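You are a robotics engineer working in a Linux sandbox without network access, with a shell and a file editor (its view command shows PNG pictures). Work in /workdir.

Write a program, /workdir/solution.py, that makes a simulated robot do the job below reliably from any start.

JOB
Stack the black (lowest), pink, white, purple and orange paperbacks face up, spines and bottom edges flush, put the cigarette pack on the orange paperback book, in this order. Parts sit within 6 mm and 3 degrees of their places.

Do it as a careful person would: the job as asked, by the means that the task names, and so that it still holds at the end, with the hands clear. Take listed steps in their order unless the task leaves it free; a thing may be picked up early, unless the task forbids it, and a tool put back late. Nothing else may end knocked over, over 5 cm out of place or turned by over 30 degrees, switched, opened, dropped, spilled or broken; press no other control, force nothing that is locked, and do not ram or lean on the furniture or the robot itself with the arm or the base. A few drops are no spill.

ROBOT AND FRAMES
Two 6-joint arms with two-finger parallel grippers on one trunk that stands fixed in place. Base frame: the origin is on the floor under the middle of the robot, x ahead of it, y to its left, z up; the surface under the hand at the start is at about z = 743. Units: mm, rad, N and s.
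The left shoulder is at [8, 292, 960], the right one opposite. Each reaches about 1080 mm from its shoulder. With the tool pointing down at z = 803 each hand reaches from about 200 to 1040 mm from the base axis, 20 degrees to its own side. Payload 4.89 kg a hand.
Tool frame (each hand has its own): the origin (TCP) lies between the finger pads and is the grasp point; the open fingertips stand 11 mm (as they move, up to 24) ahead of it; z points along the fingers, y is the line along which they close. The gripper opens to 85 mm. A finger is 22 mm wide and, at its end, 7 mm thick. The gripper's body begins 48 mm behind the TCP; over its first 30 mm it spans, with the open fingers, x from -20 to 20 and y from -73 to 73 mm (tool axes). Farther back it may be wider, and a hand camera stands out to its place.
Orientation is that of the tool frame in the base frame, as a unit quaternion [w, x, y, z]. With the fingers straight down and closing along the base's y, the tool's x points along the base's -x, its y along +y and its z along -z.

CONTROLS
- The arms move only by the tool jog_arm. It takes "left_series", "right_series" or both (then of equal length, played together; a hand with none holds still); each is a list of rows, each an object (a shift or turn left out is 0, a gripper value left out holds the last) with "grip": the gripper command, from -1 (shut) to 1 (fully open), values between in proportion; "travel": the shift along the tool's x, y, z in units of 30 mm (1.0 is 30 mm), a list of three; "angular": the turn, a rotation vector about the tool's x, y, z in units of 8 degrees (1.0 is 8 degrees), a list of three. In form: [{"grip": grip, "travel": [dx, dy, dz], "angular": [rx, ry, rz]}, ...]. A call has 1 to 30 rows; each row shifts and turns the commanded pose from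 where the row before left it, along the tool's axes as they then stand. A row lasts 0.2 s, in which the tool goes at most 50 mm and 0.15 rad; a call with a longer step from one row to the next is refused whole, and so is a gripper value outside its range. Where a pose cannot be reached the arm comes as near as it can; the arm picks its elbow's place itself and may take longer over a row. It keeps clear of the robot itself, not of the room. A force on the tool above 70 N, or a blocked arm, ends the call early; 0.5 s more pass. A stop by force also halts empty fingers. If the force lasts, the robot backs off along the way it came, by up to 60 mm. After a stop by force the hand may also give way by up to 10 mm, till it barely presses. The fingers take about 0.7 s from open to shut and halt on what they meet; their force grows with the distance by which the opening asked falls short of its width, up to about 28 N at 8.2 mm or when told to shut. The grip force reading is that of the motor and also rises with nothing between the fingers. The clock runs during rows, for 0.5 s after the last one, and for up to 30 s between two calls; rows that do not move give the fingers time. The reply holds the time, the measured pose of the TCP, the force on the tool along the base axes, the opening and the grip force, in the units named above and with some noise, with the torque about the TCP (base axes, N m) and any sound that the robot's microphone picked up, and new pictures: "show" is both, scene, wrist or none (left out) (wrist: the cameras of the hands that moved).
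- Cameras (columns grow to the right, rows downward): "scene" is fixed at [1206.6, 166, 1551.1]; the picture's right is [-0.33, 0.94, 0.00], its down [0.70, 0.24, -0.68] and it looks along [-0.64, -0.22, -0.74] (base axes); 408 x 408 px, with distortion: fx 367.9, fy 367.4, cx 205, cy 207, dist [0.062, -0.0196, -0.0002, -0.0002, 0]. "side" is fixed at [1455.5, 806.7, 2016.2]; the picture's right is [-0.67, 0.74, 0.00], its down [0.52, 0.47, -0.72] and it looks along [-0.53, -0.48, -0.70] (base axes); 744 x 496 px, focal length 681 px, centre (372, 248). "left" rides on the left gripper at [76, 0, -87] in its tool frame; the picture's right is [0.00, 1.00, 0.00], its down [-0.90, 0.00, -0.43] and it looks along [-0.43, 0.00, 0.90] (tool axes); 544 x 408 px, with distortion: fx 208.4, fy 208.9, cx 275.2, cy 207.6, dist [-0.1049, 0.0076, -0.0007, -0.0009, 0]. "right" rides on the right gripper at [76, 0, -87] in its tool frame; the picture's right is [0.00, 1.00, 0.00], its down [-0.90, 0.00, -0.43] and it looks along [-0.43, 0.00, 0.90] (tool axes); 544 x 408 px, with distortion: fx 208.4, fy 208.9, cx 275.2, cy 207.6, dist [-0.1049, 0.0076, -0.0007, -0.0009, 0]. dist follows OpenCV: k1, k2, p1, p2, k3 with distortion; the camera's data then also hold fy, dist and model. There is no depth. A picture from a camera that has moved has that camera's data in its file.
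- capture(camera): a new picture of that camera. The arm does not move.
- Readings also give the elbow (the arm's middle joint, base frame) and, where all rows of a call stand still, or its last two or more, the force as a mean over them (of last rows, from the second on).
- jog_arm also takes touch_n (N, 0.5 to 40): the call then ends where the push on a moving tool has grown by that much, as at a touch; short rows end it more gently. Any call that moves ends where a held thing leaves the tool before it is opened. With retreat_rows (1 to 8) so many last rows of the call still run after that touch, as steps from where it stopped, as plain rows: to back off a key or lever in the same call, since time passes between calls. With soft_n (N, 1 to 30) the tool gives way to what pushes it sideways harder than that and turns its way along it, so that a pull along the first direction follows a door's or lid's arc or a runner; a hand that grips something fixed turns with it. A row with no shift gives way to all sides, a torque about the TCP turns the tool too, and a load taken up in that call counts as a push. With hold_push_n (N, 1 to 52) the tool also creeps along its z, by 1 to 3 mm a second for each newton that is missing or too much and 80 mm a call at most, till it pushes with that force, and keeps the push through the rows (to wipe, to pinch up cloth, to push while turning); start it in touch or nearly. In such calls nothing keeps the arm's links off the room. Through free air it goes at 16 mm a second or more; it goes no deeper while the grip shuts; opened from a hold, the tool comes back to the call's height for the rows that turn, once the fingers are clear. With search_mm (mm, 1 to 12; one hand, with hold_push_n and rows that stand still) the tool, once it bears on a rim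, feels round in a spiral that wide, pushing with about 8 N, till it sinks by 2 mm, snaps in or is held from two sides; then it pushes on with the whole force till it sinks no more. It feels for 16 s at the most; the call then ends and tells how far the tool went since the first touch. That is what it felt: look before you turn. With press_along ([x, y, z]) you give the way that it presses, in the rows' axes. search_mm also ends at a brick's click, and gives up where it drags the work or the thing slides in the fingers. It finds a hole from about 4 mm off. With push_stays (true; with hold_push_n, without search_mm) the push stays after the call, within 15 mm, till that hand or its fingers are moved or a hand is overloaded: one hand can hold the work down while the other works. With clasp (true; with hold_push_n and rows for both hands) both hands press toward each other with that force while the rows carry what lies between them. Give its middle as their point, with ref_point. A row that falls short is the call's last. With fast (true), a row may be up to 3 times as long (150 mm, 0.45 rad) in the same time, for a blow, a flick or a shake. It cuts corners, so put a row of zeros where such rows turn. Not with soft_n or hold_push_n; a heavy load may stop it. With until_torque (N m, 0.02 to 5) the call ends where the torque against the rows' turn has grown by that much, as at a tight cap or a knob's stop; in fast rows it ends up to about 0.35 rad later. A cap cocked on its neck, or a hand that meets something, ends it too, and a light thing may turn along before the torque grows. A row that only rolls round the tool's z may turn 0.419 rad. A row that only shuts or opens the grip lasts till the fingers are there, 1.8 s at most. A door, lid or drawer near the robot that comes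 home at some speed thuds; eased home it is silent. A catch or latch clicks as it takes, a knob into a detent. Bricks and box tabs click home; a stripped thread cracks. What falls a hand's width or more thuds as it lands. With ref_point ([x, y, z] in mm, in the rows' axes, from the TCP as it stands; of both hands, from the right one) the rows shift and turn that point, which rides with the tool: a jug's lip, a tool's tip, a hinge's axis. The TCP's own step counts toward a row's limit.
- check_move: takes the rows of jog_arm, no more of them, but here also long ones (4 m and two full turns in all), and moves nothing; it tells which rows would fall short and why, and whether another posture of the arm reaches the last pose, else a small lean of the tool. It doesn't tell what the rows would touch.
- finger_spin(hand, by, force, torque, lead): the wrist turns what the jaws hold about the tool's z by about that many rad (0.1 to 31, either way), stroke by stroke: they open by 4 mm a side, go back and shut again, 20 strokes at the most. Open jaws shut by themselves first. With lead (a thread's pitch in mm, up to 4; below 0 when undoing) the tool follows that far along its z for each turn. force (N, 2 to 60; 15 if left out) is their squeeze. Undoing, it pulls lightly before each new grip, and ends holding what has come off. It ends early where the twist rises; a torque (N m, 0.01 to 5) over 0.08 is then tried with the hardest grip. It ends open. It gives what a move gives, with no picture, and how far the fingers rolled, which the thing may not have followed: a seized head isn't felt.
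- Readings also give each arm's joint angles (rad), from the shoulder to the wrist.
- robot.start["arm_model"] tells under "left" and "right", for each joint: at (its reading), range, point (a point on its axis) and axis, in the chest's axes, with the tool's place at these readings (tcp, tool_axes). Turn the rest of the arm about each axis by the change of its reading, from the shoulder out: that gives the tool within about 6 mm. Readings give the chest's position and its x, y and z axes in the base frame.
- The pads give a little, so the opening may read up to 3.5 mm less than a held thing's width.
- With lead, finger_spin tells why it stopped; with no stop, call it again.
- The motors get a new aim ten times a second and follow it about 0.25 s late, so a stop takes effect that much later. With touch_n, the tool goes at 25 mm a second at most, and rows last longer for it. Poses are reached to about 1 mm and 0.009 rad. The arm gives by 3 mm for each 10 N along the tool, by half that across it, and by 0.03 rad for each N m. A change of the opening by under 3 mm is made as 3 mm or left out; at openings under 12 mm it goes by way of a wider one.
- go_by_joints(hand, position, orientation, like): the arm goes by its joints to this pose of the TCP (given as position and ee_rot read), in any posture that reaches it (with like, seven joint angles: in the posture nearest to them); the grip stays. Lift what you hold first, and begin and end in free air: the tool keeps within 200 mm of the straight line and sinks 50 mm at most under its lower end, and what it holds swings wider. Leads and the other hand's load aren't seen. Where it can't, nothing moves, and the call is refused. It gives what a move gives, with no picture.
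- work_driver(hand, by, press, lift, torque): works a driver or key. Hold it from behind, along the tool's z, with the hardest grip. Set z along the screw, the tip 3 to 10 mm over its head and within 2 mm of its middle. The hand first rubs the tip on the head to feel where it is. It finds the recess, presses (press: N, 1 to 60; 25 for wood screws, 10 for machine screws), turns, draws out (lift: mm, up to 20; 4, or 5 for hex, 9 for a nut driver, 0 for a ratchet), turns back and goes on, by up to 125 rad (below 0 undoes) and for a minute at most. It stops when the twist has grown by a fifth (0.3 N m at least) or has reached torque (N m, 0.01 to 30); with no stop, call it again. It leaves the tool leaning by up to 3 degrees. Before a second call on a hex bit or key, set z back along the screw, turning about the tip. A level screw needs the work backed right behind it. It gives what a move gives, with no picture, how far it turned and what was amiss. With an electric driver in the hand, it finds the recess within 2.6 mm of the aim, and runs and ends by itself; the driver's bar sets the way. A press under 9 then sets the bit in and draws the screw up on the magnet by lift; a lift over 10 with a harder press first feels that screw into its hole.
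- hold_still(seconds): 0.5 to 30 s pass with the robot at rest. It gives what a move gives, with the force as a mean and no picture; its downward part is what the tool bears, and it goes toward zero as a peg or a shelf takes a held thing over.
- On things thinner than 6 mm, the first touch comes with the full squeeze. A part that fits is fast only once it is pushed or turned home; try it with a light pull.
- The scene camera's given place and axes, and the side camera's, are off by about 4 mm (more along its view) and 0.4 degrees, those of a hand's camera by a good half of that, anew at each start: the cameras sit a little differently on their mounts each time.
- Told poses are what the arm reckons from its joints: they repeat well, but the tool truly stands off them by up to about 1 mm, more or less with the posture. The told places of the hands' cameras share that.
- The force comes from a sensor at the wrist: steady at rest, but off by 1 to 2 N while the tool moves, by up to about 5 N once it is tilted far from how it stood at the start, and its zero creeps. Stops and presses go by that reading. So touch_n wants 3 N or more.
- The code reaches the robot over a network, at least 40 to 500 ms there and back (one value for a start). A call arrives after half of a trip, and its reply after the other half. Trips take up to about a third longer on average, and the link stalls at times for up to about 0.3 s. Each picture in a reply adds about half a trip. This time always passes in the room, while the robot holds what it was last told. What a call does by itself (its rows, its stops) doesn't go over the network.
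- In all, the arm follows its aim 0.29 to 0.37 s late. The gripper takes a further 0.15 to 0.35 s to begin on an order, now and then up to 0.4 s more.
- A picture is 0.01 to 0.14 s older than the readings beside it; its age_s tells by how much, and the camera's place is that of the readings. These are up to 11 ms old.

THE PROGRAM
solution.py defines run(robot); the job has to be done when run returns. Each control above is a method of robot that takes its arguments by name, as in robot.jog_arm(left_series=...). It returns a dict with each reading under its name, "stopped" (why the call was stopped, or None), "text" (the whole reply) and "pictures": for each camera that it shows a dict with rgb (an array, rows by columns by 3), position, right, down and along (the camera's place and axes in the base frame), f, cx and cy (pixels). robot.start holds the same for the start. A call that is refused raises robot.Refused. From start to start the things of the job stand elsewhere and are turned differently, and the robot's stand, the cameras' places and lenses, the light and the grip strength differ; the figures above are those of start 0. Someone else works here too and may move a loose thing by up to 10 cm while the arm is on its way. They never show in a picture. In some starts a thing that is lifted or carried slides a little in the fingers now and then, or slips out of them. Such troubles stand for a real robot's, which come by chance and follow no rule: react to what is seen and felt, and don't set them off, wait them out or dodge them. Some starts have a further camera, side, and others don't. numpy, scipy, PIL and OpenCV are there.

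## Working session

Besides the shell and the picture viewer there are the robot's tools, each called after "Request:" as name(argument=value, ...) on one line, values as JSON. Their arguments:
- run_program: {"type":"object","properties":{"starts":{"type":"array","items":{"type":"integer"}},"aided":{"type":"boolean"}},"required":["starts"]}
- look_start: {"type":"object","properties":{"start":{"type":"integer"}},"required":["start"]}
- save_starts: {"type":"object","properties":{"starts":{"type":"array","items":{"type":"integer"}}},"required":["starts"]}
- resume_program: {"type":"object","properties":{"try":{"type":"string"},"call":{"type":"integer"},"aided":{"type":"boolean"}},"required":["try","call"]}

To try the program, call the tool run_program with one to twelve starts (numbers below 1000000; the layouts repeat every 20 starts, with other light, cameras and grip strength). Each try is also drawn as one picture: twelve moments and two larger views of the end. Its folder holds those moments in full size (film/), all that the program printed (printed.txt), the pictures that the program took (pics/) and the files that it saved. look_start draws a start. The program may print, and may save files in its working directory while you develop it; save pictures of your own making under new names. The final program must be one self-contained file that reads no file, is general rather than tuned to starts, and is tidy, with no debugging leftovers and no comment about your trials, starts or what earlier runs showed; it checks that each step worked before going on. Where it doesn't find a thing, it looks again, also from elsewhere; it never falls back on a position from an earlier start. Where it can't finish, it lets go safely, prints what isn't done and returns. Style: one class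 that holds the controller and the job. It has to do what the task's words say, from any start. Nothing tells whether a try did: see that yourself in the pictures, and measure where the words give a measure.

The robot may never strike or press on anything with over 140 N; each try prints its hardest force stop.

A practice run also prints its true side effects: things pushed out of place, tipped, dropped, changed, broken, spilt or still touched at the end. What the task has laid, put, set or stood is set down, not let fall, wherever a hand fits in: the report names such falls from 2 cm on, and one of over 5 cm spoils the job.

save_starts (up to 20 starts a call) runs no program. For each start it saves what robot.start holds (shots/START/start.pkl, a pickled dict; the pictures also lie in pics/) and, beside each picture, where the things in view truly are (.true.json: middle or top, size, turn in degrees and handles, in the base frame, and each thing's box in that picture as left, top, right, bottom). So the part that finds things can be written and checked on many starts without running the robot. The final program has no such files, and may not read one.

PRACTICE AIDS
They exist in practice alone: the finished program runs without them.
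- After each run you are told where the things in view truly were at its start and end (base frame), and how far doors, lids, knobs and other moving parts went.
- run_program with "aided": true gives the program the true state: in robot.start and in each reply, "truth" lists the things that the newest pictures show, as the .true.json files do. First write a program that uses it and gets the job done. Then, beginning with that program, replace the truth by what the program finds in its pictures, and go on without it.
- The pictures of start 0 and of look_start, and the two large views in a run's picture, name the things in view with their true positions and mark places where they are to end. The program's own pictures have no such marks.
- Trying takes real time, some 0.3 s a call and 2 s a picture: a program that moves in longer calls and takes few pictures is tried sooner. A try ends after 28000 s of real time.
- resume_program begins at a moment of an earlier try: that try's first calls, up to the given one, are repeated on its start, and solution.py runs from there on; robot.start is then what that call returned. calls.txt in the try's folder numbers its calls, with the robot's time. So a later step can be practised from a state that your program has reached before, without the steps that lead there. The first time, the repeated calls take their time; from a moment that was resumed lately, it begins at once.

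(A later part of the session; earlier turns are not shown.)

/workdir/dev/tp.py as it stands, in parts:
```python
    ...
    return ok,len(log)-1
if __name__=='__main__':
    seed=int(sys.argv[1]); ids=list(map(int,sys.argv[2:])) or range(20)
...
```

Request:
run_program(starts=[201,202,203,205,206,207,213,214], aided=true)

```text
start 201: the program ran to its end; ended at 940 s after 606 calls; force stops 0; side effects: none; picture: runs/014_start201/film.png
truly, at the start (base frame, mm): black paperback book middle [578.0, -283.0, 755.0], turned 104.0 degrees; pale pink paperback book middle [506.0, -199.0, 745.0], turned 154.0 degrees; white paperback book middle [411.0, -42.0, 746.0], turned 161.0 degrees; purple paperback book middle [522.0, 209.0, 748.0], turned -84.0 degrees; orange paperback book middle [525.0, 391.0, 747.0], turned -87.0 degrees; cigarette pack middle [764.0, -20.0, 753.0], turned 65.0 degrees; cover of the black paperback book middle [579.0, -283.0, 771.0], turned to -0.0 degrees (shut 0.0, open 180.0); front half of the black paperback book middle [579.0, -283.0, 765.0], turned to -0.0 degrees (shut 0.0, open 180.0); cover of the purple paperback book middle [522.0, 209.0, 762.0], turned to -0.0 degrees (shut 0.0, open 180.0); front half of the purple paperback book middle [522.0, 209.0, 757.0], turned to -0.0 degrees (shut 0.0, open 180.0); cover of the pale pink paperback book middle [506.0, -199.0, 751.0], turned to -0.0 degrees (shut 0.0, open 180.0); front half of the pale pink paperback book middle [506.0, -199.0, 749.0], turned to -0.0 degrees (shut 0.0, open 180.0); cover of the orange paperback book middle [525.0, 391.0, 758.0], turned to -0.0 degrees (shut 0.0, open 180.0); front half of the orange paperback book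 middle [525.0, 391.0, 754.0], turned to -0.0 degrees (shut 0.0, open 180.0); cover of the white paperback book middle [411.0, -42.0, 754.0], turned to -0.0 degrees (shut 0.0, open 180.0); front half of the white paperback book middle [411.0, -42.0, 751.0], turned to -0.0 degrees (shut 0.0, open 180.0)
truly, at the end (base frame, mm): black paperback book middle [759.0, -181.0, 748.0], turned -105.0 degrees; pale pink paperback book middle [753.0, -177.0, 766.0], turned -105.0 degrees; white paperback book middle [752.0, -178.0, 776.0], turned -106.0 degrees; purple paperback book middle [738.0, -163.0, 790.0], turned -105.0 degrees; orange paperback book middle [735.0, -155.0, 809.0], turned -105.0 degrees; cigarette pack middle [732.0, -157.0, 831.0], turned -106.0 degrees; cover of the orange paperback book middle [735.0, -155.0, 820.0], turned to -0.0 degrees (shut 0.0, open 180.0); front half of the orange paperback book middle [735.0, -155.0, 816.0], turned to -0.0 degrees (shut 0.0, open 180.0); cover of the purple paperback book middle [738.0, -163.0, 804.0], turned to -0.0 degrees (shut 0.0, open 180.0); front half of the purple paperback book middle [738.0, -163.0, 799.0], turned to -0.0 degrees (shut 0.0, open 180.0); cover of the yellow paperback book middle [702.0, 562.0, 775.0], turned to -0.0 degrees (shut 0.0, open 180.0); front half of the yellow paperback book middle [702.0, 562.0, 772.0], turned to -0.0 degrees (shut 0.0, open 180.0); yellow paperback book middle [702.0, 562.0, 765.0], turned 86.0 degrees; cigarette pack lid middle [772.0, -169.0, 834.0], turned to -0.0 degrees (shut 0.0, open 150.0); cover of the white paperback book middle [752.0, -178.0, 784.0], turned to -0.0 degrees (shut 0.0, open 180.0); cover of the blue paperback book middle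 [700.0, 565.0, 760.0], turned to -0.0 degrees (shut 0.0, open 180.0)
truly, parts that move: cover of the black paperback book turns from 0 (shut) to 180 (open) degrees: -0 at the start, -0 to -0 on the way, -0 at the end; front half of the black paperback book turns from 0 (shut) to 180 (open) degrees: -0 at the start, -0 to -0 on the way, -0 at the end; cover of the purple paperback book turns from 0 (shut) to 180 (open) degrees: -0 at the start, -0 to -0 on the way, -0 at the end; front half of the purple paperback book turns from 0 (shut) to 180 (open) degrees: -0 at the start, -0 to -0 on the way, -0 at the end; cover of the pale pink paperback book turns from 0 (shut) to 180 (open) degrees: -0 at the start, -0 to -0 on the way, -0 at the end; front half of the pale pink paperback book turns from 0 (shut) to 180 (open) degrees: -0 at the start, -0 to -0 on the way, -0 at the end; cover of the orange paperback book turns from 0 (shut) to 180 (open) degrees: -0 at the start, -0 to -0 on the way, -0 at the end; front half of the orange paperback book turns from 0 (shut) to 180 (open) degrees: -0 at the start, -0 to -0 on the way, -0 at the end
Stopped: too many attempts. Not in the stack: orange book, cigarette pack.
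errors 2.3/0 2.2/-1 2.8/0 5.3/0 3.6/-1
stack 4 plans 41 ['close_in False black cov 0.74 [37, 9] d[-1.  ', 'close_in False black cov 0.76 [37, 10] d[-0.9', 'close_in False black cov 0.74 [37, 9] d[-1.6 ', 'close_in False black cov 0.76 [37, 10] d[-1.6', 'close_in False black cov 0.76 [37, 10] d[-1.3', 'close_in False black cov 0.74 [36, 10] d[-0.8', 'close_in False black cov 0.76 [38, 9] d[-1.1 ', 'close_in False black cov 0.74 [37, 9] d[-1.5 '] real 1453s

start 202: the program ran to its end; ended at 543 s after 312 calls; force stops 0; side effects: none; picture: runs/014_start202/film.png
truly, at the start (base frame, mm): black paperback book middle [729.0, -242.0, 755.0], turned 108.0 degrees; pale pink paperback book middle [652.0, -163.0, 745.0], turned 158.0 degrees; white paperback book middle [463.0, -63.0, 746.0], turned 165.0 degrees; purple paperback book middle [651.0, 176.0, 748.0], turned 78.0 degrees; orange paperback book middle [580.0, 413.0, 747.0], turned -144.0 degrees; cigarette pack middle [870.0, 63.0, 753.0], turned 149.0 degrees; cover of the pale pink paperback book middle [652.0, -163.0, 751.0], turned to -0.0 degrees (shut 0.0, open 180.0); cover of the purple paperback book middle [651.0, 176.0, 762.0], turned to -0.0 degrees (shut 0.0, open 180.0); front half of the pale pink paperback book middle [652.0, -163.0, 749.0], turned to -0.0 degrees (shut 0.0, open 180.0); cover of the black paperback book middle [730.0, -242.0, 771.0], turned to -0.0 degrees (shut 0.0, open 180.0); front half of the purple paperback book middle [651.0, 176.0, 757.0], turned to -0.0 degrees (shut 0.0, open 180.0); front half of the black paperback book middle [730.0, -242.0, 765.0], turned to -0.0 degrees (shut 0.0, open 180.0); cover of the orange paperback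 book middle [580.0, 413.0, 758.0], turned to -0.0 degrees (shut 0.0, open 180.0); front half of the orange paperback book middle [580.0, 413.0, 754.0], turned to -0.0 degrees (shut 0.0, open 180.0); cover of the white paperback book middle [463.0, -63.0, 754.0], turned to -0.0 degrees (shut 0.0, open 180.0); front half of the white paperback book middle [463.0, -63.0, 751.0], turned to -0.0 degrees (shut 0.0, open 180.0)
truly, at the end (base frame, mm): black paperback book middle [480.0, -20.0, 748.0], turned 135.0 degrees; pale pink paperback book middle [484.0, -17.0, 766.0], turned 135.0 degrees; white paperback book middle [483.0, -16.0, 776.0], turned 134.0 degrees; purple paperback book middle [502.0, -13.0, 790.0], turned 134.0 degrees; orange paperback book middle [509.0, -14.0, 809.0], turned 135.0 degrees; cigarette pack middle [512.0, -11.0, 831.0], turned 135.0 degrees; cigarette pack lid middle [482.0, -40.0, 834.0], turned to -0.0 degrees (shut 0.0, open 150.0); cover of the orange paperback book middle [509.0, -14.0, 820.0], turned to -0.0 degrees (shut 0.0, open 180.0); front half of the orange paperback book middle [509.0, -14.0, 816.0], turned to -0.0 degrees (shut 0.0, open 180.0); cover of the purple paperback book middle [502.0, -13.0, 804.0], turned to -0.0 degrees (shut 0.0, open 180.0); front half of the purple paperback book middle [502.0, -13.0, 799.0], turned to -0.0 degrees (shut 0.0, open 180.0); cover of the white paperback book middle [483.0, -16.0, 784.0], turned to -0.0 degrees (shut 0.0, open 180.0); front half of the white paperback book middle [483.0, -16.0, 781.0], turned to -0.0 degrees (shut 0.0, open 180.0); cover of the pale pink paperback book middle [484.0, -17.0, 772.0], turned to -0.0 degrees (shut 0.0, open 180.0); front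 half of the pale pink paperback book middle [484.0, -17.0, 770.0], turned to -0.0 degrees (shut 0.0, open 180.0); cover of the black paperback book middle [480.0, -20.0, 763.0], turned to -0.0 degrees (shut 0.0, open 180.0)
truly, parts that move: cover of the pale pink paperback book turns from 0 (shut) to 180 (open) degrees: -0 at the start, -0 to -0 on the way, -0 at the end; cover of the purple paperback book turns from 0 (shut) to 180 (open) degrees: -0 at the start, -0 to -0 on the way, -0 at the end; front half of the pale pink paperback book turns from 0 (shut) to 180 (open) degrees: -0 at the start, -0 to -0 on the way, -0 at the end; cover of the black paperback book turns from 0 (shut) to 180 (open) degrees: -0 at the start, -0 to -0 on the way, -0 at the end; front half of the purple paperback book turns from 0 (shut) to 180 (open) degrees: -0 at the start, -0 to -0 on the way, -0 at the end; front half of the black paperback book turns from 0 (shut) to 180 (open) degrees: -0 at the start, -0 to -0 on the way, -0 at the end; cover of the orange paperback book turns from 0 (shut) to 180 (open) degrees: -0 at the start, -0 to -0 on the way, -0 at the end; front half of the orange paperback book turns from 0 (shut) to 180 (open) degrees: -0 at the start, -0 to -0 on the way, -0 at the end
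errors 1.7/0 2.1/-1 2.6/-1 2.9/0 4.2/0
stack 6 plans 12 [] real 808s

start 203: the program ran to its end; ended at 776 s after 446 calls; force stops 0; side effects: none; picture: runs/014_start203/film.png
truly, at the start (base frame, mm): black paperback book middle [618.0, -244.0, 755.0], turned 91.0 degrees; pale pink paperback book middle [568.0, -145.0, 745.0], turned 141.0 degrees; white paperback book middle [429.0, -7.0, 746.0], turned 150.0 degrees; purple paperback book middle [565.0, 211.0, 748.0], turned 91.0 degrees; orange paperback book middle [581.0, 397.0, 747.0], turned 126.0 degrees; cigarette pack middle [853.0, 59.0, 753.0], turned 143.0 degrees; cover of the purple paperback book middle [565.0, 211.0, 762.0], turned to -0.0 degrees (shut 0.0, open 180.0); front half of the purple paperback book middle [565.0, 211.0, 757.0], turned to -0.0 degrees (shut 0.0, open 180.0); cover of the orange paperback book middle [581.0, 397.0, 758.0], turned to -0.0 degrees (shut 0.0, open 180.0); front half of the orange paperback book middle [581.0, 397.0, 754.0], turned to -0.0 degrees (shut 0.0, open 180.0); cover of the black paperback book middle [619.0, -245.0, 771.0], turned to -0.0 degrees (shut 0.0, open 180.0); cover of the pale pink paperback book middle [568.0, -145.0, 751.0], turned to -0.0 degrees (shut 0.0, open 180.0); front half of the black paperback book middle [618.0, -244.0, 765.0], turned to -0.0 degrees (shut 0.0, open 180.0); front half of the pale pink paperback book middle [568.0, -145.0, 749.0], turned to -0.0 degrees (shut 0.0, open 180.0); cover of the white paperback book middle [429.0, -7.0, 754.0], turned to -0.0 degrees (shut 0.0, open 180.0); front half of the white paperback book middle [429.0, -7.0, 751.0], turned to -0.0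 degrees (shut 0.0, open 180.0)
truly, at the end (base frame, mm): black paperback book middle [782.0, -49.0, 748.0], turned 57.0 degrees; pale pink paperback book middle [786.0, -54.0, 766.0], turned 57.0 degrees; white paperback book middle [788.0, -54.0, 776.0], turned 56.0 degrees; purple paperback book middle [794.0, -71.0, 790.0], turned 56.0 degrees; orange paperback book middle [795.0, -78.0, 809.0], turned 57.0 degrees; cigarette pack middle [797.0, -77.0, 831.0], turned 57.0 degrees; cover of the yellow paperback book middle [752.0, 612.0, 775.0], turned to -0.0 degrees (shut 0.0, open 180.0); front half of the yellow paperback book middle [752.0, 612.0, 772.0], turned to -0.0 degrees (shut 0.0, open 180.0); yellow paperback book middle [752.0, 612.0, 765.0], turned 86.0 degrees; cover of the blue paperback book middle [750.0, 615.0, 760.0], turned to -0.0 degrees (shut 0.0, open 180.0); cigarette pack lid middle [762.0, -54.0, 834.0], turned to -0.0 degrees (shut 0.0, open 150.0); front half of the blue paperback book middle [750.0, 615.0, 756.0], turned to -0.0 degrees (shut 0.0, open 180.0); blue paperback book middle [750.0, 615.0, 747.0], turned 94.0 degrees; wooden book rack middle [505.0, 760.0, 808.0], turned 180.0 degrees
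truly, parts that move: cover of the purple paperback book turns from 0 (shut) to 180 (open) degrees: -0 at the start, -0 to -0 on the way, -0 at the end; front half of the purple paperback book turns from 0 (shut) to 180 (open) degrees: -0 at the start, -0 to -0 on the way, -0 at the end; cover of the orange paperback book turns from 0 (shut) to 180 (open) degrees: -0 at the start, -0 to -0 on the way, -0 at the end; front half of the orange paperback book turns from 0 (shut) to 180 (open) degrees: -0 at the start, -0 to -0 on the way, -0 at the end; cover of the black paperback book turns from 0 (shut) to 180 (open) degrees: -0 at the start, -0 to -0 on the way, -0 at the end; cover of the pale pink paperback book turns from 0 (shut) to 180 (open) degrees: -0 at the start, -0 to -0 on the way, -0 at the end; front half of the black paperback book turns from 0 (shut) to 180 (open) degrees: -0 at the start, -0 to -0 on the way, -0 at the end; front half of the pale pink paperback book turns from 0 (shut) to 180 (open) degrees: -0 at the start, -0 to -0 on the way, -0 at the end
errors 2.1/0 2.1/-1 2.1/-1 2.8/0 2.2/0
stack 6 plans 24 ['close_in False pack cov 0.00 [] d[0. 0. 0. 0.', 'close_in False pack cov 0.00 [] d[0. 0. 0. 0.', 'close_in False pack cov 0.00 [] d[0. 0. 0. 0.', 'close_in False pack cov 0.00 [] d[0. 0. 0. 0.', 'close_in False pack cov 0.00 [] d[0. 0. 0. 0.'] real 1099s

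start 205: the program ran to its end; ended at 562 s after 494 calls; force stops 0; side effects: none; picture: runs/014_start205/film.png
truly, at the start (base frame, mm): black paperback book middle [691.0, -293.0, 755.0], turned 93.0 degrees; pale pink paperback book middle [638.0, -196.0, 745.0], turned 143.0 degrees; white paperback book middle [477.0, -45.0, 746.0], turned 152.0 degrees; purple paperback book middle [620.0, 208.0, 748.0], turned 75.0 degrees; orange paperback book middle [659.0, 392.0, 747.0], turned 83.0 degrees; cigarette pack middle [833.0, 13.0, 753.0], turned 49.0 degrees; cover of the purple paperback book middle [620.0, 208.0, 762.0], turned to -0.0 degrees (shut 0.0, open 180.0); front half of the purple paperback book middle [620.0, 208.0, 757.0], turned to -0.0 degrees (shut 0.0, open 180.0); cover of the orange paperback book middle [659.0, 392.0, 758.0], turned to -0.0 degrees (shut 0.0, open 180.0); front half of the orange paperback book middle [659.0, 392.0, 754.0], turned to -0.0 degrees (shut 0.0, open 180.0); cover of the black paperback book middle [692.0, -294.0, 771.0], turned to -0.0 degrees (shut 0.0, open 180.0); front half of the black paperback book middle [692.0, -294.0, 765.0], turned to -0.0 degrees (shut 0.0, open 180.0); cover of the pale pink paperback book middle [638.0, -196.0, 751.0], turned to -0.0 degrees (shut 0.0, open 180.0); front half of the pale pink paperback book middle [638.0, -196.0, 749.0], turned to -0.0 degrees (shut 0.0, open 180.0); cigarette pack lid middle [801.0, 40.0, 756.0], turned to -0.0 degrees (shut 0.0, open 150.0); cover of the white paperback book middle [477.0, -45.0, 754.0], turned to -0.0 degrees (shut 0.0, open 180.0)
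truly, at the end (base frame, mm): black paperback book middle [827.0, -20.0, 748.0], turned 89.0 degrees; pale pink paperback book middle [832.0, -20.0, 766.0], turned 89.0 degrees; white paperback book middle [832.0, -19.0, 776.0], turned 89.0 degrees; purple paperback book middle [848.0, -31.0, 790.0], turned 89.0 degrees; orange paperback book middle [852.0, -35.0, 809.0], turned 90.0 degrees; cigarette pack middle [835.0, 141.0, 753.0], turned 49.0 degrees; wooden book rack middle [555.0, 710.0, 808.0], turned 180.0 degrees; cigarette pack lid middle [804.0, 168.0, 756.0], turned to -0.0 degrees (shut 0.0, open 150.0); cover of the yellow paperback book middle [802.0, 562.0, 775.0], turned to -0.0 degrees (shut 0.0, open 180.0); front half of the yellow paperback book middle [802.0, 562.0, 772.0], turned to -0.0 degrees (shut 0.0, open 180.0); yellow paperback book middle [802.0, 562.0, 765.0], turned 86.0 degrees; cover of the blue paperback book middle [800.0, 565.0, 760.0], turned to -0.0 degrees (shut 0.0, open 180.0); front half of the blue paperback book middle [800.0, 565.0, 756.0], turned to -0.0 degrees (shut 0.0, open 180.0)
truly, parts that move: cover of the purple paperback book turns from 0 (shut) to 180 (open) degrees: -0 at the start, -0 to -0 on the way, -0 at the end; front half of the purple paperback book turns from 0 (shut) to 180 (open) degrees: -0 at the start, -0 to -0 on the way, -0 at the end; cover of the orange paperback book turns from 0 (shut) to 180 (open) degrees: -0 at the start, -0 to -0 on the way, -0 at the end; front half of the orange paperback book turns from 0 (shut) to 180 (open) degrees: -0 at the start, -0 to -0 on the way, -0 at the end; cover of the black paperback book turns from 0 (shut) to 180 (open) degrees: -0 at the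 start, -0 to -0 on the way, -0 at the end; front half of the black paperback book turns from 0 (shut) to 180 (open) degrees: -0 at the start, -0 to -0 on the way, -0 at the end; cover of the pale pink paperback book turns from 0 (shut) to 180 (open) degrees: -0 at the start, -0 to -0 on the way, -0 at the end; front half of the pale pink paperback book turns from 0 (shut) to 180 (open) degrees: -0 at the start, -0 to -0 on the way, -0 at the end
Stopped: too many attempts. Not in the stack: cigarette pack.
errors 1.5/0 2.0/0 1.9/0 1.7/1 176.8/-41
stack 5 plans 41 ['close_in False pack cov 0.00 [] d[0. 0. 0. 0.', 'close_in False pack cov 0.00 [] d[-0.3  0.9  ', 'close_in False pack cov 0.00 [] d[0. 0. 0. 0.', 'close_in False pack cov 0.00 [] d[0. 0. 0. 0.', 'close_in False pack cov 0.00 [] d[0. 0. 0. 0.', 'close_in False pack cov 0.00 [] d[0. 0. 0. 0.', 'close_in False pack cov 0.00 [] d[0. 0. 0. 0.', 'close_in False pack cov 0.00 [] d[0. 0. 0. 0.'] real 867s

start 206: the program ran to its end; ended at 699 s after 419 calls; force stops 0; side effects: none; picture: runs/014_start206/film.png
truly, at the start (base frame, mm): black paperback book middle [753.0, -227.0, 755.0], turned 92.0 degrees; pale pink paperback book middle [701.0, -129.0, 745.0], turned 142.0 degrees; white paperback book middle [604.0, 11.0, 746.0], turned 153.0 degrees; purple paperback book middle [702.0, 221.0, 748.0], turned 91.0 degrees; orange paperback book middle [810.0, 433.0, 747.0], turned -6.0 degrees; cigarette pack middle [971.0, 129.0, 753.0], turned 32.0 degrees; cover of the purple paperback book middle [702.0, 221.0, 762.0], turned to -0.0 degrees (shut 0.0, open 180.0); front half of the purple paperback book middle [702.0, 221.0, 757.0], turned to -0.0 degrees (shut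 0.0, open 180.0); cover of the pale pink paperback book middle [701.0, -129.0, 751.0], turned to -0.0 degrees (shut 0.0, open 180.0); cover of the black paperback book middle [754.0, -227.0, 771.0], turned to -0.0 degrees (shut 0.0, open 180.0); front half of the pale pink paperback book middle [701.0, -129.0, 749.0], turned to -0.0 degrees (shut 0.0, open 180.0); front half of the black paperback book middle [754.0, -227.0, 765.0], turned to -0.0 degrees (shut 0.0, open 180.0); cover of the white paperback book middle [604.0, 11.0, 754.0], turned to -0.0 degrees (shut 0.0, open 180.0); front half of the white paperback book middle [604.0, 11.0, 751.0], turned to -0.0 degrees (shut 0.0, open 180.0); cover of the orange paperback book middle [810.0, 433.0, 758.0], turned to -0.0 degrees (shut 0.0, open 180.0); front half of the orange paperback book middle [810.0, 433.0, 754.0], turned to -0.0 degrees (shut 0.0, open 180.0)
truly, at the end (base frame, mm): black paperback book middle [861.0, 40.0, 748.0], turned 74.0 degrees; pale pink paperback book middle [867.0, 36.0, 766.0], turned 73.0 degrees; white paperback book middle [867.0, 38.0, 776.0], turned 73.0 degrees; purple paperback book middle [878.0, 22.0, 790.0], turned 73.0 degrees; orange paperback book middle [883.0, 16.0, 809.0], turned 73.0 degrees; cigarette pack middle [966.0, 185.0, 753.0], turned 30.0 degrees
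truly, parts that move: cover of the purple paperback book turns from 0 (shut) to 180 (open) degrees: -0 at the start, -0 to -0 on the way, -0 at the end; front half of the purple paperback book turns from 0 (shut) to 180 (open) degrees: -0 at the start, -0 to -0 on the way, -0 at the end; cover of the pale pink paperback book turns from 0 (shut) to 180 (open) degrees: -0 at the start, -0 to -0 on the way, -0 at the end; cover of the black paperback book turns from 0 (shut) to 180 (open) degrees: -0 at the start, -0 to -0 on the way, -0 at the end; front half of the pale pink paperback book turns from 0 (shut) to 180 (open) degrees: -0 at the start, -0 to -0 on the way, -0 at the end; front half of the black paperback book turns from 0 (shut) to 180 (open) degrees: -0 at the start, -0 to -0 on the way, -0 at the end; cover of the white paperback book turns from 0 (shut) to 180 (open) degrees: -0 at the start, -0 to -0 on the way, -0 at the end; front half of the white paperback book turns from 0 (shut) to 180 (open) degrees: -0 at the start, -0 to -0 on the way, -0 at the end
Stopped: there is no way to get the cigarette pack to its place. Not in the stack: cigarette pack.
errors 2.2/-1 1.4/-1 3.1/-1 2.6/-1 188.3/-43
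stack 5 plans 19 ['in_place white False off 6.0 [-4.2 -1.3 -0.7]', 'in_place white False off 5.2 [-3.6 -1.2 -0.6]'] real 1048s

start 207: the program ran to its end; ended at 789 s after 417 calls; force stops 0; side effects: none; picture: runs/014_start207/film.png
truly, at the start (base frame, mm): black paperback book middle [657.0, -237.0, 755.0], turned 82.0 degrees; pale pink paperback book middle [621.0, -132.0, 745.0], turned 132.0 degrees; white paperback book middle [460.0, -9.0, 746.0], turned 157.0 degrees; purple paperback book middle [622.0, 204.0, 748.0], turned 95.0 degrees; orange paperback book middle [673.0, 416.0, 747.0], turned -145.0 degrees; cigarette pack middle [837.0, 38.0, 753.0], turned -36.0 degrees; cover of the black paperback book middle [657.0, -238.0, 771.0], turned to -0.0 degrees (shut 0.0, open 180.0); front half of the black paperback book middle [657.0, -237.0, 765.0], turned to -0.0 degrees (shut 0.0, open 180.0); cover of the purple paperback book middle [622.0, 204.0, 762.0], turned to -0.0 degrees (shut 0.0, open 180.0); front half of the purple paperback book middle [622.0, 204.0, 757.0], turned to -0.0 degrees (shut 0.0, open 180.0); cover of the pale pink paperback book middle [621.0, -132.0, 751.0], turned to -0.0 degrees (shut 0.0, open 180.0); front half of the pale pink paperback book middle [621.0, -132.0, 749.0], turned to -0.0 degrees (shut 0.0, open 180.0); cover of the orange paperback book middle [673.0, 416.0, 758.0], turned to -0.0 degrees (shut 0.0, open 180.0); front half of the orange paperback book middle [673.0, 416.0, 754.0], turned to -0.0 degrees (shut 0.0, open 180.0); cover of the white paperback book middle [460.0, -9.0, 754.0], turned to -0.0 degrees (shut 0.0, open 180.0); front half of the white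 paperback book middle [460.0, -9.0, 751.0], turned to -0.0 degrees (shut 0.0, open 180.0)
truly, at the end (base frame, mm): black paperback book middle [870.0, -109.0, 753.0], turned 59.0 degrees; pale pink paperback book middle [624.0, -131.0, 745.0], turned 133.0 degrees; white paperback book middle [460.0, -9.0, 746.0], turned 157.0 degrees; purple paperback book middle [622.0, 204.0, 748.0], turned 95.0 degrees; orange paperback book middle [673.0, 416.0, 747.0], turned -145.0 degrees; cigarette pack middle [825.0, 87.0, 753.0], turned -43.0 degrees; cover of the purple paperback book middle [622.0, 204.0, 762.0], turned to -0.0 degrees (shut 0.0, open 180.0); front half of the purple paperback book middle [622.0, 204.0, 757.0], turned to -0.0 degrees (shut 0.0, open 180.0); cover of the orange paperback book middle [673.0, 416.0, 758.0], turned to -0.0 degrees (shut 0.0, open 180.0); front half of the orange paperback book middle [673.0, 416.0, 754.0], turned to -0.0 degrees (shut 0.0, open 180.0); cover of the pale pink paperback book middle [624.0, -131.0, 751.0], turned to -0.0 degrees (shut 0.0, open 180.0); front half of the pale pink paperback book middle [624.0, -131.0, 749.0], turned to -0.0 degrees (shut 0.0, open 180.0); cover of the white paperback book middle [460.0, -9.0, 754.0], turned to -0.0 degrees (shut 0.0, open 180.0); front half of the white paperback book middle [460.0, -9.0, 751.0], turned to -0.0 degrees (shut 0.0, open 180.0)
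truly, parts that move: cover of the black paperback book turns from 0 (shut) to 180 (open) degrees: -0 at the start, -0 to -0 on the way, -0 at the end; front half of the black paperback book turns from 0 (shut) to 180 (open) degrees: -0 at the start, -0 to -0 on the way, -0 at the end; cover of the purple paperback book turns from 0 (shut) to 180 (open) degrees: -0 at the start, -0 to -0 on the way, -0 at the end; front half of the purple paperback book turns from 0 (shut) to 180 (open) degrees: -0 at the start, -0 to -0 on the way, -0 at the end; cover of the pale pink paperback book turns from 0 (shut) to 180 (open) degrees: -0 at the start, -0 to -0 on the way, -0 at the end; front half of the pale pink paperback book turns from 0 (shut) to 180 (open) degrees: -0 at the start, -0 to -0 on the way, -0 at the end; cover of the orange paperback book turns from 0 (shut) to 180 (open) degrees: -0 at the start, -0 to -0 on the way, -0 at the end; front half of the orange paperback book turns from 0 (shut) to 180 (open) degrees: -0 at the start, -0 to -0 on the way, -0 at the end
Stopped: too many attempts. Not in the stack: black book, pink book, white book, purple book, orange book, cigarette pack.
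errors 252.3/74 429.0/98 424.4/36 590.9/156 362.4/102
stack 0 plans 45 ['close_in False pack cov 0.00 [] d[0. 0. 0. 0.', 'close_in False pack cov 0.00 [] d[-2.4  2.7  ', 'close_in False pack cov 0.00 [] d[0. 0. 0. 0.', 'close_in False pack cov 0.00 [] d[-2.4  2.5  ', 'close_in False pack cov 0.00 [] d[0. 0. 0. 0.', 'close_in False pack cov 0.00 [] d[0. 0. 0. 0.', 'close_in False pack cov 0.00 [] d[-2.2  2.7  ', 'close_in False pack cov 0.00 [] d[0. 0. 0. 0.'] real 1051s

start 213: the program ran to its end; ended at 914 s after 421 calls; force stops 0; side effects: none; picture: runs/014_start213/film.png
truly, at the start (base frame, mm): black paperback book middle [824.0, -322.0, 755.0], turned 102.0 degrees; pale pink paperback book middle [756.0, -234.0, 745.0], turned 152.0 degrees; white paperback book middle [563.0, -90.0, 746.0], turned 149.0 degrees; purple paperback book middle [774.0, 79.0, 748.0], turned 177.0 degrees; orange paperback book middle [754.0, 348.0, 747.0], turned -102.0 degrees; cigarette pack middle [956.0, 61.0, 753.0], turned 115.0 degrees; cover of the pale pink paperback book middle [756.0, -234.0, 751.0], turned to -0.0 degrees (shut 0.0, open 180.0); front half of the pale pink paperback book middle [756.0, -234.0, 749.0], turned to -0.0 degrees (shut 0.0, open 180.0); cover of the black paperback book middle [825.0, -322.0, 771.0], turned to -0.0 degrees (shut 0.0, open 180.0); front half of the black paperback book middle [825.0, -322.0, 765.0], turned to -0.0 degrees (shut 0.0, open 180.0); cover of the white paperback book middle [563.0, -90.0, 754.0], turned to -0.0 degrees (shut 0.0, open 180.0); front half of the white paperback book middle [563.0, -90.0, 751.0], turned to -0.0 degrees (shut 0.0, open 180.0); cover of the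 purple paperback book middle [774.0, 79.0, 762.0], turned to -0.0 degrees (shut 0.0, open 180.0); front half of the purple paperback book middle [774.0, 79.0, 757.0], turned to -0.0 degrees (shut 0.0, open 180.0); cover of the orange paperback book middle [754.0, 348.0, 758.0], turned to -0.0 degrees (shut 0.0, open 180.0); front half of the orange paperback book middle [754.0, 348.0, 754.0], turned to -0.0 degrees (shut 0.0, open 180.0)
truly, at the end (base frame, mm): black paperback book middle [948.0, -40.0, 748.0], turned 96.0 degrees; pale pink paperback book middle [759.0, -230.0, 745.0], turned 153.0 degrees; white paperback book middle [563.0, -90.0, 746.0], turned 149.0 degrees; purple paperback book middle [668.0, 185.0, 748.0], turned 177.0 degrees; orange paperback book middle [754.0, 348.0, 747.0], turned -102.0 degrees; cigarette pack middle [1032.0, 173.0, 753.0], turned 128.0 degrees; cover of the purple paperback book middle [668.0, 185.0, 762.0], turned to -0.0 degrees (shut 0.0, open 180.0); front half of the purple paperback book middle [668.0, 185.0, 757.0], turned to -0.0 degrees (shut 0.0, open 180.0); cover of the white paperback book middle [563.0, -90.0, 754.0], turned to -0.0 degrees (shut 0.0, open 180.0); front half of the white paperback book middle [563.0, -90.0, 751.0], turned to -0.0 degrees (shut 0.0, open 180.0); cover of the orange paperback book middle [754.0, 348.0, 758.0], turned to -0.0 degrees (shut 0.0, open 180.0); front half of the orange paperback book middle [754.0, 348.0, 754.0], turned to -0.0 degrees (shut 0.0, open 180.0); cover of the pale pink paperback book middle [759.0, -230.0, 751.0], turned to -0.0 degrees (shut 0.0, open 180.0); front half of the pale pink paperback book middle [759.0, -230.0, 749.0], turned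 to -0.0 degrees (shut 0.0, open 180.0); wooden book rack middle [655.0, 660.0, 808.0], turned 180.0 degrees; book middle [665.0, 735.0, 857.0], turned 90.0 degrees
truly, parts that move: cover of the pale pink paperback book turns from 0 (shut) to 180 (open) degrees: -0 at the start, -0 to -0 on the way, -0 at the end; front half of the pale pink paperback book turns from 0 (shut) to 180 (open) degrees: -0 at the start, -0 to -0 on the way, -0 at the end; cover of the black paperback book turns from 0 (shut) to 180 (open) degrees: -0 at the start, -0 to -0 on the way, -0 at the end; front half of the black paperback book turns from 0 (shut) to 180 (open) degrees: -0 at the start, -0 to -0 on the way, -0 at the end; cover of the white paperback book turns from 0 (shut) to 180 (open) degrees: -0 at the start, -0 to -0 on the way, -0 at the end; front half of the white paperback book turns from 0 (shut) to 180 (open) degrees: -0 at the start, -0 to -0 on the way, -0 at the end; cover of the purple paperback book turns from 0 (shut) to 180 (open) degrees: -0 at the start, -0 to -0 on the way, -0 at the end; front half of the purple paperback book turns from 0 (shut) to 180 (open) degrees: -0 at the start, -0 to -0 on the way, -0 at the end
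Stopped: too many attempts. Not in the stack: black book, pink book, white book, purple book, orange book, cigarette pack.
errors 273.1/57 395.3/53 382.7/81 457.3/162 328.5/-130
stack 0 plans 45 ['close_in False orange cov 1.00 [13] d[ 0.1 -0', 'close_in False pink cov 1.00 [2, 13] d[ 0.7 -', 'close_in False purple cov 1.00 [13] d[  1.5  ', 'close_in False pink cov 0.00 [] d[0. 0. 0. 0.', 'close_in False pink cov 1.00 [13] d[ 0.3 -0.9', 'close_in False pink cov 0.00 [] d[ 0.4 10.3 -', 'close_in False pink cov 0.08 [5] d[  7.5  13.', 'close_in False pink cov 0.00 [] d[0. 0. 0. 0.'] real 1160s

start 214: the program ran to its end; ended at 612 s after 366 calls; force stops 0; side effects: none; picture: runs/014_start214/film.png
truly, at the start (base frame, mm): black paperback book middle [680.0, -389.0, 755.0], turned 101.0 degrees; pale pink paperback book middle [613.0, -300.0, 745.0], turned 151.0 degrees; white paperback book middle [488.0, -159.0, 746.0], turned 161.0 degrees; purple paperback book middle [712.0, 52.0, 748.0], turned 5.0 degrees; orange paperback book middle [648.0, 293.0, 747.0], turned 88.0 degrees; cigarette pack middle [878.0, 6.0, 753.0], turned 82.0 degrees; cover of the black paperback book middle [681.0, -389.0, 771.0], turned to -0.0 degrees (shut 0.0, open 180.0); front half of the black paperback book middle [680.0, -389.0, 765.0], turned to -0.0 degrees (shut 0.0, open 180.0); cover of the pale pink paperback book middle [613.0, -300.0, 751.0], turned to -0.0 degrees (shut 0.0, open 180.0); front half of the pale pink paperback book middle [613.0, -300.0, 749.0], turned to -0.0 degrees (shut 0.0, open 180.0); cover of the orange paperback book middle [648.0, 293.0, 758.0], turned to -0.0 degrees (shut 0.0, open 180.0); front half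 of the orange paperback book middle [648.0, 293.0, 754.0], turned to -0.0 degrees (shut 0.0, open 180.0); cover of the purple paperback book middle [712.0, 52.0, 762.0], turned to -0.0 degrees (shut 0.0, open 180.0); front half of the purple paperback book middle [712.0, 52.0, 757.0], turned to -0.0 degrees (shut 0.0, open 180.0); cover of the white paperback book middle [488.0, -159.0, 754.0], turned to -0.0 degrees (shut 0.0, open 180.0); front half of the white paperback book middle [488.0, -159.0, 751.0], turned to -0.0 degrees (shut 0.0, open 180.0)
truly, at the end (base frame, mm): black paperback book middle [501.0, -80.0, 748.0], turned 120.0 degrees; pale pink paperback book middle [506.0, -78.0, 766.0], turned 119.0 degrees; white paperback book middle [506.0, -78.0, 776.0], turned 119.0 degrees; purple paperback book middle [527.0, -77.0, 790.0], turned 119.0 degrees; orange paperback book middle [530.0, -80.0, 809.0], turned 119.0 degrees; cigarette pack middle [532.0, -80.0, 831.0], turned 119.0 degrees; cigarette pack lid middle [495.0, -101.0, 834.0], turned to -0.0 degrees (shut 0.0, open 150.0); cover of the orange paperback book middle [530.0, -80.0, 820.0], turned to -0.0 degrees (shut 0.0, open 180.0); front half of the orange paperback book middle [530.0, -80.0, 816.0], turned to -0.0 degrees (shut 0.0, open 180.0); wooden book rack middle [555.0, 610.0, 808.0], turned -180.0 degrees; cover of the purple paperback book middle [527.0, -77.0, 804.0], turned to -0.0 degrees (shut 0.0, open 180.0); front half of the purple paperback book middle [527.0, -77.0, 799.0], turned to -0.0 degrees (shut 0.0, open 180.0); cover of the white paperback book middle [506.0, -78.0, 784.0], turned to -0.0 degrees (shut 0.0, open 180.0); front half of the white paperback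 book middle [506.0, -78.0, 781.0], turned to -0.0 degrees (shut 0.0, open 180.0); cover of the pale pink paperback book middle [506.0, -78.0, 772.0], turned to -0.0 degrees (shut 0.0, open 180.0); front half of the pale pink paperback book middle [506.0, -78.0, 770.0], turned to -0.0 degrees (shut 0.0, open 180.0)
truly, parts that move: cover of the black paperback book turns from 0 (shut) to 180 (open) degrees: -0 at the start, -0 to -0 on the way, -0 at the end; front half of the black paperback book turns from 0 (shut) to 180 (open) degrees: -0 at the start, -0 to -0 on the way, -0 at the end; cover of the pale pink paperback book turns from 0 (shut) to 180 (open) degrees: -0 at the start, -0 to -0 on the way, -0 at the end; front half of the pale pink paperback book turns from 0 (shut) to 180 (open) degrees: -0 at the start, -0 to -0 on the way, -0 at the end; cover of the orange paperback book turns from 0 (shut) to 180 (open) degrees: -0 at the start, -0 to -0 on the way, -0 at the end; front half of the orange paperback book turns from 0 (shut) to 180 (open) degrees: -0 at the start, -0 to -0 on the way, -0 at the end; cover of the purple paperback book turns from 0 (shut) to 180 (open) degrees: -0 at the start, -0 to -0 on the way, -0 at the end; front half of the purple paperback book turns from 0 (shut) to 180 (open) degrees: -0 at the start, -0 to -0 on the way, -0 at the end
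errors 1.4/-1 2.4/-1 1.1/-1 1.9/-1 2.0/0
stack 6 plans 15 [] real 911s
```

```bash
cd /workdir; f() { grep -v "      hold\|STOP\|pace': [357]\|searched" runs/014_start$1/log.txt | cut -c1-175; }; echo 201; f 201 | grep -n "close_in False" | wc -l; f 201 | awk '/close_in False/{c++} c==1' | head -4;  f 201 | grep "in_place\|!!\|centre_for\|unmoved" | cut -c1-110; echo 207; f 207 | sed -n '8,13p'; f 207 | tail -7
```

```text
201
26
 111   235    close_in False black cov 0.74 [37, 9] d[-1.   0.8  1.2 -1.3] z22.2 tilt 0.8
 111   235 PLAN black -> black ('carry', 3, '(760.0 -180.0 -105.0)') 6.9s
 116   242      see True black (739.5 158.7 134.7) lv0.0 true (738 160 135) z748 tilt 0 cov 0.90 [56, 12] d[0.2 0.8 1.1 0.1] z22.0 tilt 0.2 moved 0.4
 257   516    stack_unmoved True cov 0.34 [21] d[-0.2 -0.2  1.1 -0.3] z22.0 tilt 0.6
 257   516    centre_for [0. 0. 0.] cov 0.30 [19] d[ 0.9 -0.4  1.8 -0. ] z41.6 tilt 0.2
 272   538   in_place pink True off 1.2 [-0.7  0.9  0. ]
 295   589    stack_unmoved True cov 0.19 [12] d[-2.4  2.7 -3.6 -1.1] z28.6 tilt 2.7
 295   589    centre_for [0. 0. 0.] cov 0.54 [21] d[ 1.2 -0.7  1.5 -0.2] z53.2 tilt 0.5
 309   609   in_place white True off 2.1 [-0.3  1.  -0.5]
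 330   639    stack_unmoved True cov 0.79 [31] d[-2.4  1.2 -0.3 -0. ] z43.8 tilt 0.4
 330   639    centre_for [0. 0. 0.] cov 0.45 [24, 16] d[-0.4 -1.1  1.1 -0.8] z72.8 tilt 0.4
 343   658   in_place purple True off 2.5 [ 2.4 -0.5  0. ]
 382   714    stack_unmoved True cov 0.79 [52] d[-2.6  3.1  1.   0.3] z63.1 tilt 0.4
 382   714    centre_for [0. 0. 0.] cov 0.52 [14] d[-0.  -2.6  0.   0.1] z87.6 tilt 1.4
 393   730   in_place orange False off 4.9 [-1.2 -3.5 -0.8]
 412   748    stack_unmoved True cov 0.80 [53] d[-2.2  3.1  0.9  0.2] z63.0 tilt 0.4
 412   748    centre_for [-1.3  5.   0. ] cov 0.59 [16] d[ 1.3 -5.  -0.6 -0.3] z87.0 tilt 0.2
 422   763   in_place orange False off 5.9 [-4.5 -3.2 -0.2]
 441   781    stack_unmoved True cov 0.79 [52] d[-2.1  3.6  1.1  0.1] z63.2 tilt 0.4
 441   781    centre_for [-1.6  4.9  0. ] cov 0.56 [15] d[ 1.6 -4.9 -0.9  0. ] z86.7 tilt 0.5
 451   795   in_place orange False off 5.9 [-4.6 -3.5 -0.1]
 459   802   in_place orange True off 3.2 [-1.9 -1.  -0.6]
 479   832   in_place pack False off 2.0 [ 0.  -0.3 -2.2]
 486   839   in_place pack False off 3.7 [ 2.   2.1 -0.9]
 504   858   in_place pack False off 46.7 [-22.8  38.7  -2.4]
 509   866   in_place orange False off 10.9 [-6.6 -2.  -2.2]
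 516   870   in_place orange False off 5.4 [-4.3 -3.3  0. ]
 524   876   in_place orange False off 5.9 [-4.5 -3.  -0.2]
 532   882   in_place orange False off 5.4 [-4.2 -3.5  0. ]
 540   888   in_place orange False off 5.6 [-4.5 -3.1 -0.1]
 548   893   in_place orange False off 5.6 [-4.1 -3.2  0.2]
 556   899   in_place orange False off 6.0 [-4.4 -3.1 -0.3]
 564   905   in_place orange False off 6.3 [-4.6 -2.9 -0.4]
 572   911   in_place orange False off 5.6 [-4.3 -3.2 -0.1]
 580   916   in_place orange False off 5.9 [-4.4 -3.1 -0.3]
 588   922   in_place orange False off 5.2 [-3.9 -3.2  0.1]
 596   928   in_place orange False off 9.5 [-6.1 -2.4 -1.6]
207
  12    26 PLAN black -> pack ('drag', '', '(839.0 212.1 -36.0)') 12.5s
  17    55      see True pack (840.0 41.9 -36.1) lv0.0 true (841 43 -36) z753 tilt 0 cov 1.00 [10, 13] d[ 0.9 -0.1  0.7 -0. ] z21.5 tilt 2.1 moved 1.1
  20    61    close_in True pack cov 0.38 [5] d[ 0.8  0.1 -0.6 -0. ] z20.4 tilt 2.2
  29    79      see True pack (829.5 90.4 -42.1) lv0.0 true (829 91 -43) z753 tilt 0 cov 1.00 [10, 13] d[-0.5  1.   1.5  0.8] z20.4 tilt 1.0 moved 126.7
  29    79 PLAN black -> black ('drag', '', '(866.5 -126.7 82.5)') 3.6s
  34    91      see True black (657.0 -235.6 82.4) lv6.3 LEAN true (657 -237 82) z755 tilt 3 cov 1.00 [60, 45] d[ 0.6  1.1 -0.9 -0.1] z27.2 tilt 3.2 moved 1.4
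 399   752    close_in False pack cov 0.00 [] d[-2.5  2.4  2.1  2.3] z23.1 tilt 7.5
 399   752 PLAN black -> pack ('drag', '', '(899.4 159.8 -43.1)') 4.7s
 404   760      see True pack (829.2 90.1 -42.7) lv0.0 true (829 91 -43) z753 tilt 0 cov 1.00 [13, 12] d[-0.1  0.2 -0.1 -0.3] z20.9 tilt 2.7 moved 0.7
 407   767    close_in False pack cov 0.00 [] d[-2.2  1.9  1.8  1.8] z22.8 tilt 7.0
 407   767 PLAN black -> pack ('drag', '', '(899.2 160.1 -42.7)') 3.1s
 412   775      see True pack (829.6 89.8 -42.8) lv0.0 true (829 91 -43) z753 tilt 0 cov 1.00 [12, 12] d[ 0.3 -0.3  0.3 -0.6] z21.3 tilt 1.9 moved 0.6
 415   781    close_in False pack cov 0.00 [] d[0. 0. 0. 0.] z21.0 tilt 0.0
```

```bash
cd /workdir; f() { grep -v "      hold\|STOP\|pace': [357]\|searched" runs/014_start$1/log.txt | cut -c1-200; }; f 201 | sed -n '1,7p'; f 201 | grep PLAN | head -7 | cut -c1-80;  f 201 | awk '$1>=107 && $1<=111'; f 201 | awk '$1>=382 && $1<=404' | cut -c1-170; ls runs/014_start201/pics | sed -n '1,12p' | tr '\n' ' '; ls runs/014_start201/pics | wc -l
```

```text
  12    22    black (579.0 -284.4 104.1) lv8.7 LEAN true (578 -283 104) z755 tilt 3
  12    22    pink (506.5 -199.2 154.2) lv0.0 true (506 -199 154) z745 tilt 0
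  12    22    white (411.5 -42.4 160.4) lv0.0 true (411 -42 161) z746 tilt 0
  12    22    purple (523.8 208.4 -84.5) lv0.0 true (522 209 -84) z748 tilt 0
  12    22    orange (527.6 390.8 -87.5) lv0.0 true (525 391 -87) z747 tilt 0
  12    22    pack (770.8 -13.5 57.1) lv-12.5 LEAN true (759 -17 65) z753 tilt 0
  12    22   mounts {'left': array([ 2. , -0.8,  1.3, -0.6, -0.8,  5.8]), 'right': array([ 1.9,  1.2, -3.1, -0.6,  0.9,  6.1]), 'scene': array([-5.5,  0.7,  6. ,  0.2, -0.4,  2. ])} ['black 1.00', 'pi
  12    22 PLAN black -> black ('drag', '', '(729.0 -254.4 104.1)') 9.5s
  36    74 PLAN black -> black ('drag', '', '(733.5 -253.1 102.2)') 5.3s
  53   107 PLAN black -> black ('drag', '', '(735.3 -249.1 101.5)') 11.8s
  69   140 PLAN black -> black ('carry', 0, '(680.0 40.0 135.0)') 6.8s
 103   213 PLAN black -> black ('carry', 3, '(760.0 -180.0 -105.0)') 5.9s
 111   235 PLAN black -> black ('carry', 3, '(760.0 -180.0 -105.0)') 6.9s
 119   250 PLAN black -> black ('carry', 3, '(760.0 -180.0 -105.0)') 2.9s
 107   224      see True black (739.7 158.9 134.6) lv0.0 true (738 160 135) z748 tilt 0 cov 0.89 [55, 14] d[ 0.   0.6 -0.7 -0.3] z22.0 tilt 0.3 moved 1.4
 111   235    close_in False black cov 0.74 [37, 9] d[-1.   0.8  1.2 -1.3] z22.2 tilt 0.8
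 111   235 PLAN black -> black ('carry', 3, '(760.0 -180.0 -105.0)') 6.9s
 382   714    stack_unmoved True cov 0.79 [52] d[-2.6  3.1  1.   0.3] z63.1 tilt 0.4
 382   714    centre_for [0. 0. 0.] cov 0.52 [14] d[-0.  -2.6  0.   0.1] z87.6 tilt 1.4
 393   730      see True orange (734.1 -156.6 -106.2) lv61.9 true (734 -158 -106) z809 tilt 0 cov 0.93 [2, 25, 4] d[-4.   0.8  1.2 -1. ] z79.0 tilt 0.9 moved 4.9
 393   730   in_place orange False off 4.9 [-1.2 -3.5 -0.8]
 393   730 PLAN orange -> orange ('stack', 2, '(737.2 -158.7 -105.4)') 0.2s
 397   732      see True orange (733.8 -157.2 -106.2) lv61.9 true (734 -158 -106) z809 tilt 0 cov 0.89 [24, 3] d[-1.1 -1.5  1.2 -0.3] z79.0 tilt 0.8 moved 0.8
 400   735    close_in True orange cov 0.59 [16] d[-0.9 -1.2  1.4  0.4] z79.2 tilt 1.0
000_left.json 000_left.png 000_right.json 000_right.png 000_scene.json 000_scene.png 000_side.json 000_side.png 002_left.json 002_left.png 003_right.json 003_right.png 596
```

```bash
cd /workdir; ls runs/014_start201/pics | grep png | awk -F_ '$1+0>=104 && $1+0<=111' | tr '\n' ' '; cat dev/mont.py | head -20; python3 - <<'P'
import cv2,numpy as np,glob
d='runs/014_start201/pics/'
fs=[f for f in sorted(glob.glob(d+'*.png')) if 105<=int(f.split('/')[-1][:3])<=111 and 'scene' not in f][:4]
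fs+=[f for f in sorted(glob.glob(d+'*.png')) if 395<=int(f.split('/')[-1][:3])<=397 and 'scene' not in f][:2]
print(fs)
I=[cv2.imread(f) for f in fs]
cv2.imwrite('dev/m.png',np.vstack([np.hstack(I[0:2]),np.hstack(I[2:4]),np.hstack(I[4:6])]))
P
```

```text
import sys,cv2,numpy as np
out=sys.argv[1]; cols=int(sys.argv[2]); W=int(sys.argv[3]); ims=[]
for f in sys.argv[4:]:
    im=cv2.imread(f); h=int(W*0.75); s=min(W/im.shape[1],h/im.shape[0])
    im=cv2.resize(im,None,fx=s,fy=s,interpolation=cv2.INTER_AREA if s<1 else cv2.INTER_CUBIC)
    c=np.zeros((h,W,3),np.uint8); c[:im.shape[0],:im.shape[1]]=im[:h,:W]
    cv2.putText(c,f.split('/')[-1][:-4],(5,14),0,0.5,(0,255,255),1); ims.append(c)
while len(ims)%cols: ims.append(ims[0]*0)
cv2.imwrite(out,np.vstack([np.hstack(ims[k:k+cols]) for k in range(0,len(ims),cols)]))
[]Traceback (most recent call last):
  File "<stdin>", line 7, in <module>
    return _nx.concatenate(arrs, 1, dtype=dtype, casting=casting)
           ~~~~~~~~~~~~~~~^^^^^^^^^^^^^^^^^^^^^^^^^^^^^^^^^^^^^^^
ValueError: need at least one array to concatenate
```

View /workdir/dev/m.png

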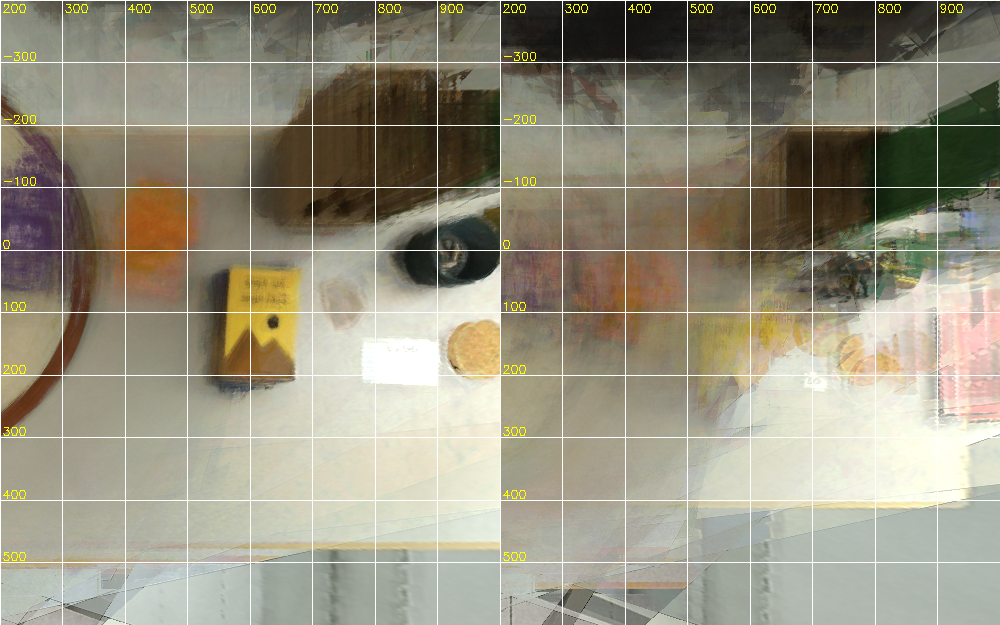

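```bash
cd /workdir; ls runs/014_start201/pics | grep png | sed -n '1,14p' | tr '\n' ' '; echo; sed -n '1,8p;104,112p' runs/014_start201/calls.txt | cut -c1-150; cat runs/014_start201/pics/002_left.json | tr -d ' \n' | cut -c1-600
```

```text
000_left.png 000_right.png 000_scene.png 000_side.png 002_left.png 003_right.png 004_scene.png 007_left.png 008_right.png 009_scene.png 011_left.png 012_right.png 013_scene.png 017_left.png 
1 1.7 s jog_arm
2 1.8 s capture
3 1.9 s capture
4 2.1 s capture
5 18.3 s jog_arm
6 18.4 s capture
7 18.5 s capture
8 18.6 s capture
104 223.8 s jog_arm
105 223.8 s capture
106 223.9 s capture
107 224.1 s capture
108 233.5 s jog_arm
109 234.7 s jog_arm
110 234.8 s capture
111 234.9 s capture
112 240.6 s jog_arm
{"position":[484.7,250.2,1137.3],"right":[-0.0036,1.0,0.0015],"down":[0.9031,0.0025,0.4295],"along":[0.4294,0.0029,-0.9031],"f":208.4,"cx":275.2,"cy":207.6,"fy":208.9,"dist":[-0.1049,0.0076,-0.0007,-0.0009,0],"model":"radial","age_s":0.029}
```

```bash
cd /workdir; cat > dev/pics.py <<'P'
import sys,glob,json,cv2,numpy as np
def files(run):
    d=glob.glob(f'/workdir/runs/{run}')[0]
    caps=[int(l.split()[0]) for l in open(d+'/calls.txt') if 'capture' in l]
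    fs=sorted([f for f in glob.glob(d+'/pics/*.png') if not f.split('/')[-1].startswith('000_')],key=lambda f:int(f.split('/')[-1].split('_')[0]))
    return dict(zip(caps,fs))
def picture(f):
    p=json.load(open(f[:-3]+'json')); p['rgb']=cv2.imread(f)[...,::-1]; return f.split('_')[-1][:-4],p
if __name__=='__main__':
    ims=[]
    for a in sys.argv[2:]:
        run,cs=a.split(':'); F=files(run)
        for c in cs.split(','):
            im=cv2.imread(F[int(c)]); o=np.zeros((408,544,3),'u1'); o[:,:im.shape[1]]=im
            cv2.putText(o,run[-3:]+' '+c+' '+F[int(c)].split('_')[-1],(5,14),0,0.5,(0,255,255),1); ims.append(o)
    n=int(sys.argv[1])
    while len(ims)%n: ims.append(ims[0]*0)
    cv2.imwrite('/workdir/dev/m.png',np.vstack([np.hstack(ims[k:k+n]) for k in range(0,len(ims),n)]))
P
python3 dev/pics.py 2 014_start201:105,106,110,111,395,396
```

```text
(no output)
```

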